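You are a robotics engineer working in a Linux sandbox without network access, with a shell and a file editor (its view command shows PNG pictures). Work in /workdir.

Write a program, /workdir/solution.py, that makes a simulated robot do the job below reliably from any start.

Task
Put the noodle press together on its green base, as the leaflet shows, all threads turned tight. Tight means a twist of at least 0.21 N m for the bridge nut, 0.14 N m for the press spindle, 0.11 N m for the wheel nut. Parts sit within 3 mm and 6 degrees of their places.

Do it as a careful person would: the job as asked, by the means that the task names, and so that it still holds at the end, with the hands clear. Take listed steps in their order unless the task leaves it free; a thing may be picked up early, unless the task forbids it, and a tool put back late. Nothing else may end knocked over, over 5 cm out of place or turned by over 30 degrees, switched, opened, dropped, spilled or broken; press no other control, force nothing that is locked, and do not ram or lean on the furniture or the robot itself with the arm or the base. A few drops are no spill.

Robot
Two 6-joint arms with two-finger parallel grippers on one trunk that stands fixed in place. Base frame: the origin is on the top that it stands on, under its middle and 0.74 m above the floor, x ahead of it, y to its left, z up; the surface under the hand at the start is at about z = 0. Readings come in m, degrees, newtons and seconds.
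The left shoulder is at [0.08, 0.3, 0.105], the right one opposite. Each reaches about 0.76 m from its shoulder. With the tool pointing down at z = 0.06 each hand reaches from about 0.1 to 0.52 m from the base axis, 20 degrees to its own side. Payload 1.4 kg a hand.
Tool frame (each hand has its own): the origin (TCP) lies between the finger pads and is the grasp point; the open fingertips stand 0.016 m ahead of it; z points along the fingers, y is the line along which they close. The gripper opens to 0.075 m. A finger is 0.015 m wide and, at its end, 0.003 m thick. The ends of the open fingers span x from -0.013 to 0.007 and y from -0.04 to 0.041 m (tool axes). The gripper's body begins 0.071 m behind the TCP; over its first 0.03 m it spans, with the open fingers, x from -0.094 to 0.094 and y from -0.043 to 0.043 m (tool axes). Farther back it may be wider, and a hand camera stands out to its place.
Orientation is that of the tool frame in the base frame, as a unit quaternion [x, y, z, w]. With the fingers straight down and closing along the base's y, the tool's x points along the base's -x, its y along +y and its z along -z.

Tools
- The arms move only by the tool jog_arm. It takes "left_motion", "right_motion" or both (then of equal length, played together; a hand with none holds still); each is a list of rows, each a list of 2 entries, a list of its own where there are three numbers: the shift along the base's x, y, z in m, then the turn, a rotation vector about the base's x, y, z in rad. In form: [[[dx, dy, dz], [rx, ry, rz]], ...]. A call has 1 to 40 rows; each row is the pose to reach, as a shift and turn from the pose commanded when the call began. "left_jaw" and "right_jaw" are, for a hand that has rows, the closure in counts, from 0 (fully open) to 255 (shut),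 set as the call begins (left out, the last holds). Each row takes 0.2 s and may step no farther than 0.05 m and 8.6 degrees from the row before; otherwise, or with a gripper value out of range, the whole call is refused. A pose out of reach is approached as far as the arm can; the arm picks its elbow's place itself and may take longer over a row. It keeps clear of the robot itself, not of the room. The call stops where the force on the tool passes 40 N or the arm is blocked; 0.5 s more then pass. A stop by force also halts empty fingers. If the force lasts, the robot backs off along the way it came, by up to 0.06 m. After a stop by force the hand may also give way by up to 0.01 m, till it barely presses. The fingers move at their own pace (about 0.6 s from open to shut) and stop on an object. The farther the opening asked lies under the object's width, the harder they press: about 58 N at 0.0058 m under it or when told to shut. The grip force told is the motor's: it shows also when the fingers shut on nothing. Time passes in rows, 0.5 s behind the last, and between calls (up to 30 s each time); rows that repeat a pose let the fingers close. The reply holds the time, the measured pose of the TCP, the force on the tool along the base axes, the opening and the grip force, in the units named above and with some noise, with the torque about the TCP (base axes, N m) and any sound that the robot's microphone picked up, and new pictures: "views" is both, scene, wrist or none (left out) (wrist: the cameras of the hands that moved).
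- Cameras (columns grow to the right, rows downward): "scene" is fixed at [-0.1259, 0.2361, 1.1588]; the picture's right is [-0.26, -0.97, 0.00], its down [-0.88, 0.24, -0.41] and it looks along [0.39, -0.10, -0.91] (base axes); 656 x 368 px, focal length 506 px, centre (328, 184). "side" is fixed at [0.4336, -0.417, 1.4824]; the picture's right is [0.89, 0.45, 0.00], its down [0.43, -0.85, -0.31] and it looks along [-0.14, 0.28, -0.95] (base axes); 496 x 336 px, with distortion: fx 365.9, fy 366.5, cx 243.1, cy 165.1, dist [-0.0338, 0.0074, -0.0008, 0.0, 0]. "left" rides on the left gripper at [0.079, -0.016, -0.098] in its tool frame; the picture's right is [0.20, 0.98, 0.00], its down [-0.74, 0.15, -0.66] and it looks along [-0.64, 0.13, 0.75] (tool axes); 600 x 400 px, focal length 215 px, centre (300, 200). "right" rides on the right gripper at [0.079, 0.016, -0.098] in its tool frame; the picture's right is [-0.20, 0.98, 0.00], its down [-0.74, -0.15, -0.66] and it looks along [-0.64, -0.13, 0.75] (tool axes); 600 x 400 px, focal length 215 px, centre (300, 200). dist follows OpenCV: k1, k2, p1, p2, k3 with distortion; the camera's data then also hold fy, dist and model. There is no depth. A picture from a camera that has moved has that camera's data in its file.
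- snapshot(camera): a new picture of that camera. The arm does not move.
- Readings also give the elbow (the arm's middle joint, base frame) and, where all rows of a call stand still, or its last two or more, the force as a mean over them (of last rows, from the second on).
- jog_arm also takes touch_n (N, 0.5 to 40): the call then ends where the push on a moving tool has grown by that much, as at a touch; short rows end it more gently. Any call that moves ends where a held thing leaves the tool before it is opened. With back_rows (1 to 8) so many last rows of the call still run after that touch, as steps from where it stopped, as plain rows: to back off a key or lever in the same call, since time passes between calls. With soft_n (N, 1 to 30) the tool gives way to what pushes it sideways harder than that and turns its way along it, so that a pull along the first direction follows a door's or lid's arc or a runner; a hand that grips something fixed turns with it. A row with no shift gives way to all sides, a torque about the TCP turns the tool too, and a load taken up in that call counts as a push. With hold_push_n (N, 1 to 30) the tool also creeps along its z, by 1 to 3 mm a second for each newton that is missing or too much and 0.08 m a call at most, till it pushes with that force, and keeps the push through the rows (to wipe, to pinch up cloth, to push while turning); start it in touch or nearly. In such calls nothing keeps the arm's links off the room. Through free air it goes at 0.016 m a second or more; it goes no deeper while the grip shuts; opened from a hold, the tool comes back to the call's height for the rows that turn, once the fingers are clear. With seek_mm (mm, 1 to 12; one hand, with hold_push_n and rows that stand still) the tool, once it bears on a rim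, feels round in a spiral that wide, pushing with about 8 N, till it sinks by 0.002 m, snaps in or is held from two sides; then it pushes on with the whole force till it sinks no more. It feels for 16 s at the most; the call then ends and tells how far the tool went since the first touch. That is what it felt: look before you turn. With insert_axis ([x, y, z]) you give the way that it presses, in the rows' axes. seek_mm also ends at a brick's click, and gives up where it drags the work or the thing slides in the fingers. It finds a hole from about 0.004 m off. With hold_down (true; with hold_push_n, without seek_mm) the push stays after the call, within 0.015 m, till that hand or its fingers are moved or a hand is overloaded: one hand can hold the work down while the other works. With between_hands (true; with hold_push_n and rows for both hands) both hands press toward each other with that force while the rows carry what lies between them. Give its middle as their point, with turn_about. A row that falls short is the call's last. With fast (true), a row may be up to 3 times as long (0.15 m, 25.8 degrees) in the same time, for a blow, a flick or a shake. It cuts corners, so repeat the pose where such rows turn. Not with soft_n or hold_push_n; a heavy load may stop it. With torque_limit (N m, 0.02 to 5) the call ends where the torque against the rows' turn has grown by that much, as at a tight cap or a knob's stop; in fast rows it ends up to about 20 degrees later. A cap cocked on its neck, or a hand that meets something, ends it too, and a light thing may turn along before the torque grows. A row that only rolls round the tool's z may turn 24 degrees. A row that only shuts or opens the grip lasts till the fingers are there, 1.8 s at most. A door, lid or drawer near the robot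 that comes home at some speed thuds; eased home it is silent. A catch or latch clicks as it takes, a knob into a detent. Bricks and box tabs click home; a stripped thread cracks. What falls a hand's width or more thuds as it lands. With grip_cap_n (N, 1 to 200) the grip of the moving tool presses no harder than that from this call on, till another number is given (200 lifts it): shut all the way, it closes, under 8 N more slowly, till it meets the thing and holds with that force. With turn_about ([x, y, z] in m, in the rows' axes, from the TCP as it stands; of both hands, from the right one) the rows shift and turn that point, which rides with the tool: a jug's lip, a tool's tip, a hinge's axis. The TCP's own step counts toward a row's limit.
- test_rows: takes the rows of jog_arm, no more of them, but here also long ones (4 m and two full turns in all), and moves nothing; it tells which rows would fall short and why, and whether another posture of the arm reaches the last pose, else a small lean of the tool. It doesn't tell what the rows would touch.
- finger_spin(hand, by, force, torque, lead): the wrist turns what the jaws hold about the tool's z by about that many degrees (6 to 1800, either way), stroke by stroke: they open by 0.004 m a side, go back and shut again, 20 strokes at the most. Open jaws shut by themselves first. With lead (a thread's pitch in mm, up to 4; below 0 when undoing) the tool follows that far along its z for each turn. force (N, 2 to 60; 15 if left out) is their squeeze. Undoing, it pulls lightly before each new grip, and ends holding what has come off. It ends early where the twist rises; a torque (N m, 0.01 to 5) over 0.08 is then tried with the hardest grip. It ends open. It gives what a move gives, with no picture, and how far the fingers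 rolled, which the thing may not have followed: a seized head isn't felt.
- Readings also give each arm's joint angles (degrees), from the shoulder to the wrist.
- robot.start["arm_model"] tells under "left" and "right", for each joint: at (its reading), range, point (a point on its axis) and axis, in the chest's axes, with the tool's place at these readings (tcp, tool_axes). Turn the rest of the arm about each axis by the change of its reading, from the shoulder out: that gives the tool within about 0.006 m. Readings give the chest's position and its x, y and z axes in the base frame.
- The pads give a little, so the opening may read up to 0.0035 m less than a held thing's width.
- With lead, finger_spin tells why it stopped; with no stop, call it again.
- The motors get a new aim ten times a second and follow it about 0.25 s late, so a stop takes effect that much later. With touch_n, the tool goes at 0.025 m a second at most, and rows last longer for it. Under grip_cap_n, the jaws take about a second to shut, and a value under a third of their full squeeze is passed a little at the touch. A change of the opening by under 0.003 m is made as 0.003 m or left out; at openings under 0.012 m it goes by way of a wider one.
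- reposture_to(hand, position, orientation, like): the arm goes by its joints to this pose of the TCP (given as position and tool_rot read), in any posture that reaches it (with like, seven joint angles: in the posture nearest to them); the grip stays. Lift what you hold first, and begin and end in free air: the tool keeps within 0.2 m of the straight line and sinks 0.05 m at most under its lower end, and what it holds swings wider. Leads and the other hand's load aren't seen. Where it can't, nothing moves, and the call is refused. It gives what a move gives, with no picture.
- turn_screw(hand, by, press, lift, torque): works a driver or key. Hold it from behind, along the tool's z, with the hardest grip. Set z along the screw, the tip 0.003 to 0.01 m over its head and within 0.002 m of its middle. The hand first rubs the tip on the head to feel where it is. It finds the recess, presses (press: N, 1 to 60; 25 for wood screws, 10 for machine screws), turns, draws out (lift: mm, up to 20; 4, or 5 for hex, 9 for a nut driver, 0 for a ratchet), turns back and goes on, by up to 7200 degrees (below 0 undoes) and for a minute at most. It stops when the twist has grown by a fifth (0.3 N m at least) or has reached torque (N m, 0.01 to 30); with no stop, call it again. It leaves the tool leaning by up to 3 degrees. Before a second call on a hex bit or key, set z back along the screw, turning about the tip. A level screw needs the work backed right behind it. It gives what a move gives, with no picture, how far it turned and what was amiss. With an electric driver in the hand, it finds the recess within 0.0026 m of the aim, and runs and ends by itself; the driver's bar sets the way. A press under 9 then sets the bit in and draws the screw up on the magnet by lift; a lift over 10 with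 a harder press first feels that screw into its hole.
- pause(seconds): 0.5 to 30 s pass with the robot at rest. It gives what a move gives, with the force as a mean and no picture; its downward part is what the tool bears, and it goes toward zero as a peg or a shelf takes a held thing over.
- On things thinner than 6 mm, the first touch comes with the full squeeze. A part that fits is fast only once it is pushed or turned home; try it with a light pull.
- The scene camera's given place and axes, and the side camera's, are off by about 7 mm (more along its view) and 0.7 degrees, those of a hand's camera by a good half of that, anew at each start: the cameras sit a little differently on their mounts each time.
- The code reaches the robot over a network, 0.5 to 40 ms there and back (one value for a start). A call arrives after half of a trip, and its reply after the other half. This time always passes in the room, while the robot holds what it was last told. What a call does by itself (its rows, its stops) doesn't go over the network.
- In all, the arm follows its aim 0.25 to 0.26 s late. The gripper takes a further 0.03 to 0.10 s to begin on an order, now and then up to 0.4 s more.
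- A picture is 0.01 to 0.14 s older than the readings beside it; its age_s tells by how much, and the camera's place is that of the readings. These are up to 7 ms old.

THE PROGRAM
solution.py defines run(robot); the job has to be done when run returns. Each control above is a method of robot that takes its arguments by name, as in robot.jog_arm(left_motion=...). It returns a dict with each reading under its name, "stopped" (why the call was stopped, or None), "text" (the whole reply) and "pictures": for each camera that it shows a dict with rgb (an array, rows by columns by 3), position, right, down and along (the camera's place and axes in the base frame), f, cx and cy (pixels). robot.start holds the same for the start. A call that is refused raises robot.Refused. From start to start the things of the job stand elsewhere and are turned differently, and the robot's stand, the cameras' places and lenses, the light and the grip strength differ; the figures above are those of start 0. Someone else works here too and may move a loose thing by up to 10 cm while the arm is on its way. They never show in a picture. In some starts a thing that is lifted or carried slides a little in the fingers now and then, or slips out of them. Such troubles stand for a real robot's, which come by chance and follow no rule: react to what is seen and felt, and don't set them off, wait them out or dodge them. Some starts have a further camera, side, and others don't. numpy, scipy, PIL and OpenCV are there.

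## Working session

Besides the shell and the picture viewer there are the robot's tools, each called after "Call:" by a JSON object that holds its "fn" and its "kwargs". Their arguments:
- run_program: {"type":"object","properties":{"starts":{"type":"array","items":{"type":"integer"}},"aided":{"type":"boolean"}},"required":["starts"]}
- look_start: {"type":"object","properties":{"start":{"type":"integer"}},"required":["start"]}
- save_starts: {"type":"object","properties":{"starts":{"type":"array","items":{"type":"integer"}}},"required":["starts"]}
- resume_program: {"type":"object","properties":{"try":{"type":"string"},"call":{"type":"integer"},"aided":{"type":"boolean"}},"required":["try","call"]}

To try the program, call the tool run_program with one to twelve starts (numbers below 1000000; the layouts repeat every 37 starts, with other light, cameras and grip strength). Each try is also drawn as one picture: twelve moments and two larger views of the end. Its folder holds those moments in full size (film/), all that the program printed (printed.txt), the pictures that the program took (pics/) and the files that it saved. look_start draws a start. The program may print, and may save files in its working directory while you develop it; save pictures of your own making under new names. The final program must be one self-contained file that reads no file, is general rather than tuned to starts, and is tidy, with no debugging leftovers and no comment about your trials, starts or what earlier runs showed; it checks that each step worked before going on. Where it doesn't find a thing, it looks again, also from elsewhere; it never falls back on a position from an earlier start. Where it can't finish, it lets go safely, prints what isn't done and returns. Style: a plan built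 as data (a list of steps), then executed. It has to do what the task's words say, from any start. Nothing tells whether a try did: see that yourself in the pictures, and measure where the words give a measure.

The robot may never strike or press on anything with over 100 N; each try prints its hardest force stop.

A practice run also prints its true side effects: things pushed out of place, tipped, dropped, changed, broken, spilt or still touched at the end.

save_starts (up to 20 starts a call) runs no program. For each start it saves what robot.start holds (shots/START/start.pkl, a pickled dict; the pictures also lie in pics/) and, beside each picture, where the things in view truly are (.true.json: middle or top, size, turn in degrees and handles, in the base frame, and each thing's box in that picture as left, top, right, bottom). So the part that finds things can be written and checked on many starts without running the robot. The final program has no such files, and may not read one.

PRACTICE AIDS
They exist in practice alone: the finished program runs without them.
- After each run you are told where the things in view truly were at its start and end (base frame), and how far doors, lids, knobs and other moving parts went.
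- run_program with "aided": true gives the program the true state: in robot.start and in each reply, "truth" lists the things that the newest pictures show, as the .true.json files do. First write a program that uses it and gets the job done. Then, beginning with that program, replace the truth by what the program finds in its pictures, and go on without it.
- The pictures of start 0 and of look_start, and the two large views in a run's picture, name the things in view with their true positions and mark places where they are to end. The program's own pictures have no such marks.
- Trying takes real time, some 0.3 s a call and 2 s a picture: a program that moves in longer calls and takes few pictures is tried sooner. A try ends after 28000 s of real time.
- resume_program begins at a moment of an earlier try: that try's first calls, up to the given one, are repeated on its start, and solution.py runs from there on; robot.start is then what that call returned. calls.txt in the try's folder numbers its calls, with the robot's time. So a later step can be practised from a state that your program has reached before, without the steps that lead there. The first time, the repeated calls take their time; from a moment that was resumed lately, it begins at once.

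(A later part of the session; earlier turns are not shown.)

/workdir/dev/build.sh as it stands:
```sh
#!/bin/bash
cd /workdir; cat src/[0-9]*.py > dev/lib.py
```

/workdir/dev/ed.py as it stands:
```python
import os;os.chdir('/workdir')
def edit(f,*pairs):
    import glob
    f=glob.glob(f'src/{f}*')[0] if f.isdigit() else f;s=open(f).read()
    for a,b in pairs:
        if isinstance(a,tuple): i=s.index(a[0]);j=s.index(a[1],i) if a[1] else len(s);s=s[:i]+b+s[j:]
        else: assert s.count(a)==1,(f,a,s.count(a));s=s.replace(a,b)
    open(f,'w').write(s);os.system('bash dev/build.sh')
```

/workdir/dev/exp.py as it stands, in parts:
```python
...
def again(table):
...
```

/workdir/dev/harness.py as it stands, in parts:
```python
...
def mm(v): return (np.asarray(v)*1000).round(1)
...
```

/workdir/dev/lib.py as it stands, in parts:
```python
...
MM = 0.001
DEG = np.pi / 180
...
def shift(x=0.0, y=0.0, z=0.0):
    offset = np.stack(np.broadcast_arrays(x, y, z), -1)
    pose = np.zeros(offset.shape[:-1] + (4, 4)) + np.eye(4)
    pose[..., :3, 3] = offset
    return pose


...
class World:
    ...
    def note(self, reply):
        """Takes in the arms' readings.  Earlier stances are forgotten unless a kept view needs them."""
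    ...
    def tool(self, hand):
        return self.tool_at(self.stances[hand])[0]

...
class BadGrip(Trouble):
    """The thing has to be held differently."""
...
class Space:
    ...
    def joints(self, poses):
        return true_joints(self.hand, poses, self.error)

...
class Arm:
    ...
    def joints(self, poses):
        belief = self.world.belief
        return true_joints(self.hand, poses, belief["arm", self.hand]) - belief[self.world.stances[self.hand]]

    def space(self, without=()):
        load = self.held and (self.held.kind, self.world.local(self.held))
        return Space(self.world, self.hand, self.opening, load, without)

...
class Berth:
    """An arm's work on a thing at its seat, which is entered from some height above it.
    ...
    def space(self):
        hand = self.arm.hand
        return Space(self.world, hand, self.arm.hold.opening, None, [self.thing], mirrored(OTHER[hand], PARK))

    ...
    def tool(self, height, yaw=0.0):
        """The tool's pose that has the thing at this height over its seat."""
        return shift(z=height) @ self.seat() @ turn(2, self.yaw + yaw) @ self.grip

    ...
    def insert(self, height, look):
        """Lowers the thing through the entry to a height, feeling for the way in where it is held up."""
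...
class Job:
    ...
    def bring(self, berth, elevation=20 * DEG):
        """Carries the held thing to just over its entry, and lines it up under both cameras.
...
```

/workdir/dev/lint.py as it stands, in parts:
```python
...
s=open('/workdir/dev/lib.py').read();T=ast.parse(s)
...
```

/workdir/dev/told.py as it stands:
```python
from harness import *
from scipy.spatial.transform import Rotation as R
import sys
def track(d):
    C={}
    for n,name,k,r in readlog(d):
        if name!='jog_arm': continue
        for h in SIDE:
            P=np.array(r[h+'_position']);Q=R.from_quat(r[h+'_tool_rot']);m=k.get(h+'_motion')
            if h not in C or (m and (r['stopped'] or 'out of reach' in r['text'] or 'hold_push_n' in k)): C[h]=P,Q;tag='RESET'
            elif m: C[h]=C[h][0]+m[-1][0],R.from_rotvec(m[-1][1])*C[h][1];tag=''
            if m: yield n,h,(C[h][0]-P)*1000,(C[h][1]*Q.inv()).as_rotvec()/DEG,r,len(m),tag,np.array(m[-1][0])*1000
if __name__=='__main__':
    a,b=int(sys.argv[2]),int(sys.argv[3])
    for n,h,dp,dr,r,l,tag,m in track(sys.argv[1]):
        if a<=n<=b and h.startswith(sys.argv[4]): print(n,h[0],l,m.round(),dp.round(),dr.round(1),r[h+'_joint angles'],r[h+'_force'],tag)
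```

Call:
{"fn": "resume_program", "kwargs": {"try": "056_start162", "call": 497}}

```text
start 162: the program ran to its end; ended at 1181 s after 101 calls; force stops 0; side effects: none; picture: runs/057_start162/film.png
truly, at the start (base frame, m): drip pan middle [0.193, -0.058, 0.009], turned 24.0 degrees; noodle sieve middle [0.169, 0.143, 0.013], turned 39.0 degrees; barrel yoke middle [0.205, 0.334, 0.008], turned 78.0 degrees; noodle die middle [0.281, -0.199, 0.007], turned 29.0 degrees; dough barrel middle [0.508, -0.091, 0.03], turned -99.0 degrees; wooden plunger middle [0.211, -0.293, 0.04], turned 11.0 degrees; thrust pad middle [0.501, -0.256, 0.009], turned -124.0 degrees; press bridge middle [0.504, 0.121, 0.012], turned -89.0 degrees; short pillar middle [0.419, -0.417, 0.028], turned 135.0 degrees; tall pillar middle [0.394, -0.18, 0.05], turned -62.0 degrees; tall pillar middle [0.437, -0.259, 0.05], turned -53.0 degrees; hand wheel middle [0.378, 0.402, 0.006], turned 126.0 degrees; bridge nut middle [0.34, -0.377, 0.01], turned 41.0 degrees; bridge nut middle [0.505, -0.185, 0.01], turned -34.0 degrees; press spindle middle [0.591, -0.359, 0.013], turned -131.0 degrees; wheel nut middle [0.149, -0.195, 0.008], turned -35.0 degrees
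truly, at the end (base frame, m): drip pan middle [0.359, 0.0, 0.027], turned 1.0 degrees; noodle sieve middle [0.359, 0.0, 0.034], turned 10.0 degrees; barrel yoke middle [0.36, 0.001, 0.081], turned 90.0 degrees; noodle die middle [0.36, 0.001, 0.09], turned 79.0 degrees; dough barrel middle [0.36, -0.001, 0.116], turned -178.0 degrees; wooden plunger middle [0.36, 0.0, 0.126], turned 102.0 degrees; thrust pad middle [0.36, -0.001, 0.167], turned -166.0 degrees; press bridge middle [0.36, 0.0, 0.195], turned -90.0 degrees; short pillar middle [0.36, 0.083, 0.045], turned -146.0 degrees; tall pillar middle [0.36, 0.083, 0.133], turned -31.0 degrees; tall pillar middle [0.36, -0.082, 0.133], turned -24.0 degrees; hand wheel middle [0.378, 0.402, 0.006], turned 126.0 degrees; bridge nut middle [0.34, -0.377, 0.01], turned 41.0 degrees; bridge nut middle [0.36, 0.082, 0.207], turned 41.0 degrees; press spindle middle [0.591, -0.359, 0.013], turned -131.0 degrees; wheel nut middle [0.149, -0.195, 0.008], turned -35.0 degrees
```

```bash
cd /workdir; cut -c1-200 runs/057_start162/notes.txt | head -30; cd dev; python told.py 057_start162 497 516 r
```

```text
STEP 12 bridge nut
500 look lr sup 0.49 base 0.62 [-0.   0.1  0.2 -0.3  0.4 -0.5] 
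502 look lr sup 0.84 base 0.78 [ 0.6 -0.3 -1.3  0.5 -0.3 -0.5] 
510 look lr sup 0.86 base 0.77 [-0.4  0.   0.6  0.2 -0.3  0.7] 
510 FEEL [14.3] [-0.4  2.2 14.3] 0 [4.0, 0.2, 6.0] 0.0 26.9 57.0
515 !! the right tool went since the first touch: [0.0, 0.0008, -0.0026]
520 FELT [4.3] [ 2.1 -0.5  4.3] 1 [-2.3, 1.1, 0.7] -0.18 26.9 57.5
520 inserted [ 2.1 -0.5  4.3] 1 [-2.3, 1.1, 0.7] -0.18 26.9 57.5
521 look lr sup 0.82 base 0.81 [-0.8  0.4 -3.4 -1.3  4.1  1.4] ALT
527 WITHDRAWN False [-1.3 -2.2 10.1] -99 [0.3, -0.5, -9.6] 0.02 26.8 57.1
531 look lr sup 0.89 base 0.86 [ 1.2  0.7 -0.3 -0.3 -0.5  0.1] 
532 STATE screw t=922
538 look lr sup 0.91 base -1.00 [-0.4  0.2 -0.1  0.3 -0.2  0.1] 
stroke left 42 110
582 !! stopped in row 20 (left hand): the torque grew by the amount asked; the commanded pose is now the measured one
584 twist 0.18 27.4
586 twist 0.25 36.2
588 twist 0.32 43.2
590 twist 0.49 56.8
590 TIGHT 0 [ 1.6 -0.3  0.7] -17 [0.0, -1.3, 0.2] 0.49 26.6 56.8
594 look lr sup 0.91 base -1.00 [-0.7 -0.6 -0.   0.  -0.2  0. ] 
PLACED bridge nut [-0.7 -0.6 -0. ] []
595 STATE done 12 t=1171
END
498 r 23 [-135.  270.  191.] [0. 0. 0.] [0. 0. 0.] [41.2, 42.1, 0.0, 18.9, 75.9, 45.7, -52.2] [-1.9, -0.5, -2.3] RESET
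500 r 1 [0 0 0] [-1. -1. 24.] [ 2.9 -3.2 -0. ] [41.2, 46.3, 0.0, 15.1, 79.9, 45.7, -52.3] [0.9, 1.6, -1.4] 
501 r 7 [-29. -19. -42.] [23. 19. 23.] [ 6.8 -8.  -0.3] [41.8, 33.7, 0.0, 42.5, 81.4, 45.4, -52.2] [2.9, 0.9, 1.7] 
502 r 1 [0 0 0] [23. 19. 24.] [ 6.7 -8.1 -0.3] [41.8, 33.8, 0.0, 42.6, 81.4, 45.4, -52.2] [1.8, 1.3, 1.1] 
503 r 6 [23. 21. 18.] [29. 21. 27.] [ 7.8 -9.5 -0.6] [42.3, 32.7, 0.0, 43.1, 73.3, 45.8, -51.4] [2.5, 2.4, 1.9] 
504 r 1 [6. 2. 2.] [25. 18. 29.] [ 7.3 -8.7 -0.6] [42.1, 32.6, 0.0, 44.2, 69.7, 46.4, -51.6] [-0.3, -1.1, -1.1] 
505 r 1 [-5. -4.  2.] [24. 18. 30.] [ 7.4 -8.6 -0.6] [42.0, 32.1, 0.0, 44.4, 71.0, 46.3, -51.5] [-1.9, -0.6, -1.5] 
506 r 1 [-1.  1.  1.] [24. 19. 26.] [ 7.1 -8.1 -0.5] [42.1, 32.0, 0.0, 43.5, 71.3, 46.4, -51.4] [2.0, 1.7, 1.0] 
507 r 1 [ 0.  0. -4.] [25. 19. 24.] [ 7.2 -7.9 -0.6] [42.2, 32.4, 0.0, 43.3, 71.8, 46.2, -51.6] [1.3, 1.2, 1.2] 
508 r 5 [  1.   0. -12.] [25. 18. 17.] [ 5.7 -7.  -0.7] [41.9, 29.4, 0.0, 50.3, 66.2, 45.6, -51.6] [1.2, 1.1, 3.0] 
509 r 4 [-1. -1. -7.] [26. 17. 10.] [ 5.1 -6.5 -0.9] [42.0, 28.0, 0.0, 52.9, 64.1, 45.4, -51.5] [4.0, 0.2, 6.0] 
510 r 1 [0 0 0] [25. 18. 10.] [ 4.9 -6.5 -0.8] [41.9, 28.0, 0.0, 53.0, 64.0, 45.4, -51.5] [0.6, 0.5, 3.9] 
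511 r 1 [ 0.  1. 13.] [25. 18. 23.] [ 6.9 -7.8 -0.8] [41.8, 27.9, 0.0, 53.3, 63.5, 45.0, -51.4] [-1.9, -2.2, -2.0] 
512 r 5 [ 1. -1.  2.] [25. 19. 24.] [ 6.4 -8.1 -0.6] [41.7, 32.1, 0.0, 45.0, 70.8, 45.6, -52.3] [-2.9, -1.8, -1.0] 
513 r 1 [-1.  1.  1.] [24. 19. 24.] [ 6.4 -8.3 -0.4] [42.0, 33.3, 0.0, 42.3, 72.7, 46.2, -52.2] [2.7, 1.4, 1.3] 
514 r 1 [-1. -0. -0.] [24. 19. 24.] [ 6.8 -8.3 -0.2] [42.2, 33.8, 0.0, 41.4, 73.6, 46.7, -52.6] [-2.1, -0.4, -2.5] 
515 r 1 [0. 0. 0.] [0. 0. 0.] [0. 0. 0.] [39.8, 26.0, 0.0, 60.6, 58.4, 39.8, -53.8] [2.4, 4.8, 8.3] RESET
516 r 4 [1. 3. 6.] [1. 3. 6.] [ 0.7 -0.1 -0.2] [39.9, 27.0, 0.0, 58.8, 60.3, 40.2, -54.3] [-3.0, 0.6, 3.1] 
```

```bash
cd /workdir/dev; export OMP_NUM_THREADS=1; cat > e9.py <<'E'
from ed import edit
edit('60',('''    So is turning with the wrist bent almost square, where its axes line up, or with the arm nearly stretched.
''','''    So is turning with the wrist bent almost square, where its axes line up.
'''),
('''        ease *= (np.abs(space.joints(tools)[..., 4]) < 72 * DEG) & (space.joints(shift(z=rise) @ tools)[..., 2] > 34 * DEG)
''','''        ease *= np.abs(space.joints(tools)[..., 4]) < 72 * DEG
'''))
edit('65',('''            ahead, behind = free.argmin() - 1, free[::-1].argmin()
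''','''            ahead, behind = free.argmin() - 1, free[::-1].argmin()
            while ahead + behind > 13 and space.joints(self.tool(entry + 0.022, ahead * 5 * DEG))[2] < 42 * DEG:
                ahead -= 1
'''),
('''    Where the hand has no room to go all the way, the thing may be left to slide the rest, up to a limit.
''','''    Where the hand has no room to go all the way, the thing may be left to slide the rest, up to a limit.
    A turning stroke is as long as there is room for, but doesn't begin with the arm stretched out.
'''))
E
python e9.py; cd ..; python dev/lint.py; diff -r src src_056; cat > solution.py <<'E'
import sys; sys.path.insert(0,'/workdir/dev')
from exp import *
old=Job.set_down;ofit=Job.fit;n=[0]
def set_down(s,arm,spot=None):
    if spot is None: raise BadGrip('test')
    return old(s,arm,spot)
def fit(s,step,thing,attempt):
    n[0]+=1
    if n[0]==1:
        arm=s.arms[thing.holder];b=Berth(arm,thing,partial(s.seat_pose,step),(step.entry-step.seat)*MM,True);note('stroke',b.stroke/DEG,s.bring(b),arm.q/DEG,mm(b.offset))
        raise BadGrip('test')
    return ofit(s,step,thing,attempt)
Job.set_down=set_down;Job.fit=fit
run = again({162:('056',497,12,13)})
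E
```

```text
lines 2775 longest 140 over130 13
diff -r src/50_motion.py src_056/50_motion.py
247c247
<         """Makes up for the joints' friction till the tool is at the pose or meets something; tells how far off it stays."""
---
>         """Makes up for the joints' friction till the tool is at the pose or lands on something; tells how far off it stays."""
251c251
<             if arrived or (length(miss[:3]) > 0.005 and self.read("force") @ unit(miss[:3]) < -8):
---
>             if arrived or (miss[2] < -0.005 and self.read("force")[2] > 8):
diff -r src/60_plan.py src_056/60_plan.py
329,337d328
<     def over_table(self, arm):
<         """A posture for the arm over a free spot, however the thing hangs in its fingers."""
<         spots, merit = self.free_spots(0)
<         tools = shift(z=hover(self.thing.kind)) @ spots[:, None] @ symmetries(self.thing.kind, 12) @ arm.hold.pose
<         rates = comfort(arm.space(), tools, 0) + merit[:, None] - 2 * length(spots[:, None, :2, 3] - [0.3, 0])
<         if rates.max(initial=-np.inf) == -np.inf:
<             raise NoWay("the hand can't get over a free spot")
<         return arm.joints(tools.reshape(-1, 4, 4)[rates.argmax()])
< 
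diff -r src/65_berth.py src_056/65_berth.py
9d8
<     A turning stroke is as long as there is room for, but doesn't begin with the arm stretched out.
25,26d23
<             while ahead + behind > 13 and space.joints(self.tool(entry + 0.022, ahead * 5 * DEG))[2] < 42 * DEG:
<                 ahead -= 1
diff -r src/70_job.py src_056/70_job.py
333,336d332
<         if length(berth.offset[:2]) > 0.007:
<             arm.ease_off()
<             arm.glide(shift(z=0.02) @ arm.pose)
<             raise Trouble("it is held up on its way")
381,382d376
<             with suppress(NoWay):
<                 arm.travel(Chooser(self.world, arm.held).over_table(arm))
```

Call:
{"fn": "resume_program", "kwargs": {"try": "056_start162", "call": 497}}

```text
start 162: the program ran to its end; ended at 1212 s after 113 calls; force stops 0; side effects: none; picture: runs/058_start162/film.png
truly, at the start (base frame, m): drip pan middle [0.193, -0.058, 0.009], turned 24.0 degrees; noodle sieve middle [0.169, 0.143, 0.013], turned 39.0 degrees; barrel yoke middle [0.205, 0.334, 0.008], turned 78.0 degrees; noodle die middle [0.281, -0.199, 0.007], turned 29.0 degrees; dough barrel middle [0.508, -0.091, 0.03], turned -99.0 degrees; wooden plunger middle [0.211, -0.293, 0.04], turned 11.0 degrees; thrust pad middle [0.501, -0.256, 0.009], turned -124.0 degrees; press bridge middle [0.504, 0.121, 0.012], turned -89.0 degrees; short pillar middle [0.419, -0.417, 0.028], turned 135.0 degrees; tall pillar middle [0.394, -0.18, 0.05], turned -62.0 degrees; tall pillar middle [0.437, -0.259, 0.05], turned -53.0 degrees; hand wheel middle [0.378, 0.402, 0.006], turned 126.0 degrees; bridge nut middle [0.34, -0.377, 0.01], turned 41.0 degrees; bridge nut middle [0.505, -0.185, 0.01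], turned -34.0 degrees; press spindle middle [0.591, -0.359, 0.013], turned -131.0 degrees; wheel nut middle [0.149, -0.195, 0.008], turned -35.0 degrees
truly, at the end (base frame, m): drip pan middle [0.359, 0.001, 0.027], turned 1.0 degrees; noodle sieve middle [0.358, 0.0, 0.034], turned 10.0 degrees; barrel yoke middle [0.36, 0.001, 0.081], turned 90.0 degrees; noodle die middle [0.359, 0.001, 0.09], turned 79.0 degrees; dough barrel middle [0.36, -0.001, 0.116], turned -178.0 degrees; wooden plunger middle [0.36, 0.0, 0.126], turned 102.0 degrees; thrust pad middle [0.36, -0.001, 0.167], turned -165.0 degrees; press bridge middle [0.36, 0.0, 0.195], turned -90.0 degrees; short pillar middle [0.36, 0.083, 0.045], turned -146.0 degrees; tall pillar middle [0.36, 0.083, 0.133], turned -31.0 degrees; tall pillar middle [0.361, -0.082, 0.133], turned -24.0 degrees; hand wheel middle [0.378, 0.402, 0.006], turned 126.0 degrees; bridge nut middle [0.34, -0.377, 0.01], turned 41.0 degrees; bridge nut middle [0.36, 0.082, 0.207], turned 83.0 degrees; press spindle middle [0.591, -0.359, 0.013], turned -131.0 degrees; wheel nut middle [0.149, -0.195, 0.008], turned -35.0 degrees
```

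```bash
cd /workdir; cut -c1-200 runs/058_start162/notes.txt | head -40; cd dev; python told.py 058_start162 497 522 r | cut -c1-150
```

```text
STEP 12 bridge nut
500 look lr sup 0.79 base 0.78 [-1.  -0.1  1.1  0.5 -1.6  0.4] 
502 look lr sup 0.79 base 0.67 [ 0.2 -0.1 -0.3  0.4  0.6  0.3] 
stroke 90.0 True [ 43.63345084  26.53270952  53.12319461  62.41461656  37.11033626 -41.77894523] [-0.1 -0.2 17.1]
TROUBLE bridge nut: test
515 FIND
515 STATE find t=885
518 look l sup -1.00 base 0.88 [ 0.  0.  0. -0. -0.  0.] 
520 look l sup 0.85 base 0.91 [-0.1 -0.4  0.   0.  -0.   0. ] 
523 look l sup 0.97 base 0.74 [ 0.6  0.4 -0.  -0.   0.  -0.7] 
vote 32.5
vote 3.7
523 FOUND [0.228 0.017 0.01 ] [0. 0. 1.] []
523 choose left 46 
526 look l sup 0.97 base 0.56 [-0.6  0.  -0.  -0.  -0.   0.8] 
528 look l sup 0.89 base 0.43 [-0.1  0.1  0.  -0.  -0.   2.6] 
532 look l sup 0.99 base 0.52 [ 1.   0.1  0.6  0.1  1.8 -0.1] 
532 STATE picked 26.8 t=919
535 look lr sup 0.99 base 0.75 [-0.8  0.2  0.9  0.1  0.1 -0.1] 
537 look lr sup 0.96 base 0.81 [-0.1  0.1  0.2  0.1 -0.2  0.2] 
539 inserted [0.6 0.9 7.1] 0 [-0.2, -0.6, 0.8] 0.03 26.8 57.0
540 look lr sup 0.95 base 0.91 [-0.   0.  -0.5 -0.1  0.5 -0.2] 
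542 pulled [0.6 0.3 7.7] -115 [1.9, 0.2, -3.7] -0.04 26.8 57.0
546 look lr sup 0.82 base 0.89 [-0.8 -0.5 -0.4 -0.2 -0.1  0.1] 
547 STATE screw t=949
553 look lr sup 0.90 base -1.00 [-0.2 -0.1 -0.1  0.2 -0.2  0. ] 
stroke left 42 110
595 !! stopped in row 16 (left hand): the torque grew by the amount asked; the commanded pose is now the measured one
598 twist 0.26 28.5
600 twist 0.42 34.7
602 twist 0.40 33.2
602 TIGHT 0 [1.1 0.2 2.4] -18 [-0.6, -2.2, 1.6] 0.4 26.9 33.2
606 look lr sup 0.92 base -1.00 [-0.3 -0.5  0.1  0.1 -0.1  0. ] 
PLACED bridge nut [-0.3 -0.5  0.1] []
607 STATE done 12 t=1203
END
498 r 25 [-136.  270.  193.] [0. 0. 0.] [0. 0. 0.] [42.5, 27.9, 0.0, 46.1, 65.4, 51.7, -39.9] [-0.2, -0.8, -1.6] RESET
500 r 1 [0 0 0] [ 0. -0.  0.] [-0.1 -0.  -0.2] [42.5, 27.9, 0.0, 46.1, 65.4, 51.7, -39.9] [-1.3, 0.0, -0.8] 
501 r 4 [ -6.   3. -19.] [ 1. -0.  4.] [ 0.1 -1.2 -0.1] [43.8, 27.4, 0.0, 51.0, 63.9, 52.8, -40.9] [1.7, 0.5, 0.1] 
502 r 1 [0 0 0] [ 2. -1.  4.] [ 0.2 -1.2 -0.2] [43.9, 27.4, 0.0, 51.0, 63.9, 52.8, -40.9] [1.1, 1.4, -0.1] 
503 r 4 [ 2. -1. -2.] [ 1. -1.  5.] [ 0.6 -1.5 -0.1] [43.6, 26.5, 0.0, 53.1, 62.4, 52.9, -41.8] [3.0, 2.3, 1.6] 
504 r 23 [-149.  -76. -159.] [2. 0. 3.] [ 0.5 -0.5 -0.6] [66.1, -16.1, 0.0, 138.6, 7.3, 93.5, 3.7] [0.4, 0.1, 0.7] 
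505 r 4 [ -0.   0. -10.] [2. 1. 0.] [ 0.2 -0.4 -0.8] [66.2, -15.7, 0.0, 140.4, 4.7, 93.5, 3.7] [0.4, -0.2, -0.2] 
506 r 4 [ -0.   0. -10.] [2. 0. 0.] [ 0.2 -0.4 -0.8] [66.3, -14.6, 0.0, 142.0, 2.1, 93.6, 3.8] [-0.6, -0.8, -0.8] 
507 r 4 [ -0.   0. -10.] [ 2.  1. -0.] [ 0.1 -0.4 -0.6] [66.2, -13.6, 0.0, 143.7, -0.8, 93.6, 3.8] [-0.1, 1.1, 0.3] 
508 r 4 [ -0.   0. -10.] [2. 2. 0.] [ 0.1 -0.4 -0.6] [66.2, -12.5, 0.0, 145.6, -3.7, 93.6, 3.8] [-0.5, -0.2, 0.6] 
509 r 4 [ -0.   0. -10.] [ 2.  1. -0.] [ 0.1 -0.4 -0.6] [66.3, -10.7, 0.0, 146.9, -6.8, 93.7, 3.8] [-0.5, -0.4, 0.1] 
510 r 4 [ -0.   0. -10.] [ 1. -1. -3.] [-0.4  0.  -0.7] [66.4, -9.0, 0.0, 148.1, -10.4, 93.9, 3.8] [-0.4, 2.7, 1.3] 
511 r 4 [ -0.   0. -10.] [ -1.  -7. -13.] [-2.4  0.9 -0.6] [66.5, -8.0, 0.0, 149.0, -14.3, 93.9, 3.8] [-0.6, -0.7, 3.5] 
512 r 4 [ -0.   0. -10.] [ -5. -15. -23.] [-4.6  1.9 -0.6] [66.5, -6.2, 0.0, 149.7, -19.4, 93.9, 3.9] [-1.4, -0.1, 5.6] 
513 r 4 [ 7. 16. 26.] [1. 1. 2.] [ 0.2 -0.  -0.5] [66.5, -6.5, 0.0, 150.0, -19.9, 94.1, 3.7] [0.4, 1.8, -1.3] 
514 r 1 [0. 0. 0.] [ 0. -1.  0.] [-0.2  0.2 -0.5] [66.5, -6.5, 0.0, 150.0, -20.4, 94.2, 3.6] [0.3, 0.1, -0.7] 
515 r 7 [ -7. -18.  52.] [ 1. -1.  1.] [-0.3  0.2 -0.6] [66.4, -16.1, 0.0, 138.7, 7.2, 93.6, 3.9] [0.1, -1.2, -0.6] 
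516 r 23 [  12. -496.  200.] [ 3. -4. -1.] [ 0.5  0.5 -0.7] [-49.7, -25.7, 0.0, 92.1, 70.2, 90.2, 0.2] [0.4, 0.7, -1.1] 
```

```bash
cd /workdir; cp dev/lib.py solution.py; cp -r src src_059; python dev/lint.py; head -30 solution.py; grep -n "open(\|import" solution.py
```

```text
lines 2775 longest 140 over130 13
"""Assembles the noodle press on its green base.

The hand cameras find the parts and, from the same pictures, calibrate the arms.  Each step
of PLAN is then planned (hand, grip, way), carried out and checked by sight and by feel.
"""
import re
from collections import namedtuple
from contextlib import contextmanager, suppress
from dataclasses import dataclass
from functools import lru_cache, partial
from itertools import compress, product

import cv2
import numpy as np
from scipy.linalg import cho_factor, cho_solve
from scipy.ndimage import gaussian_filter, gaussian_filter1d, maximum_filter1d
from scipy.spatial.transform import Rotation

MM = 0.001
DEG = np.pi / 180
UP = np.array([0.0, 0.0, 1.0])


# ---------------------------------------------------------------- poses (4 x 4, may be stacked)

def turn(axis, angle):
    """Pose that turns about the x, y or z axis (0, 1, 2)."""
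    angle = np.asarray(angle, float)
    i, j = (axis + 1) % 3, (axis + 2) % 3
    pose = np.zeros(angle.shape + (4, 4))
6:import re
7:from collections import namedtuple
8:from contextlib import contextmanager, suppress
9:from dataclasses import dataclass
10:from functools import lru_cache, partial
11:from itertools import compress, product
13:import cv2
14:import numpy as np
15:from scipy.linalg import cho_factor, cho_solve
16:from scipy.ndimage import gaussian_filter, gaussian_filter1d, maximum_filter1d
17:from scipy.spatial.transform import Rotation
473:    def is_open(self, pixels, margin=3.0):
748:        table = rgb[plain & view.is_open(pixels, 12) & (length(spots[:, :2] - [0.33, 0]) < 0.6)]
774:            shown = (carry(seen, placed)[:, 2] > 0.02) & view.is_open(pixels) & ~balls_hide(robot, eye, placed)
972:        if cv2.contourArea(contour) > 12 and view.is_open(contour[:, 0], 2.9).mean() > 0.85:
1118:        shown = view.is_open(pixels)
1239:        wave += ((red - 0.4) * view.is_open(pixels) * np.exp(6j * angles) / length(seen) ** 2).sum()
1258:    shown = view.is_open(pixels).all(0)
```

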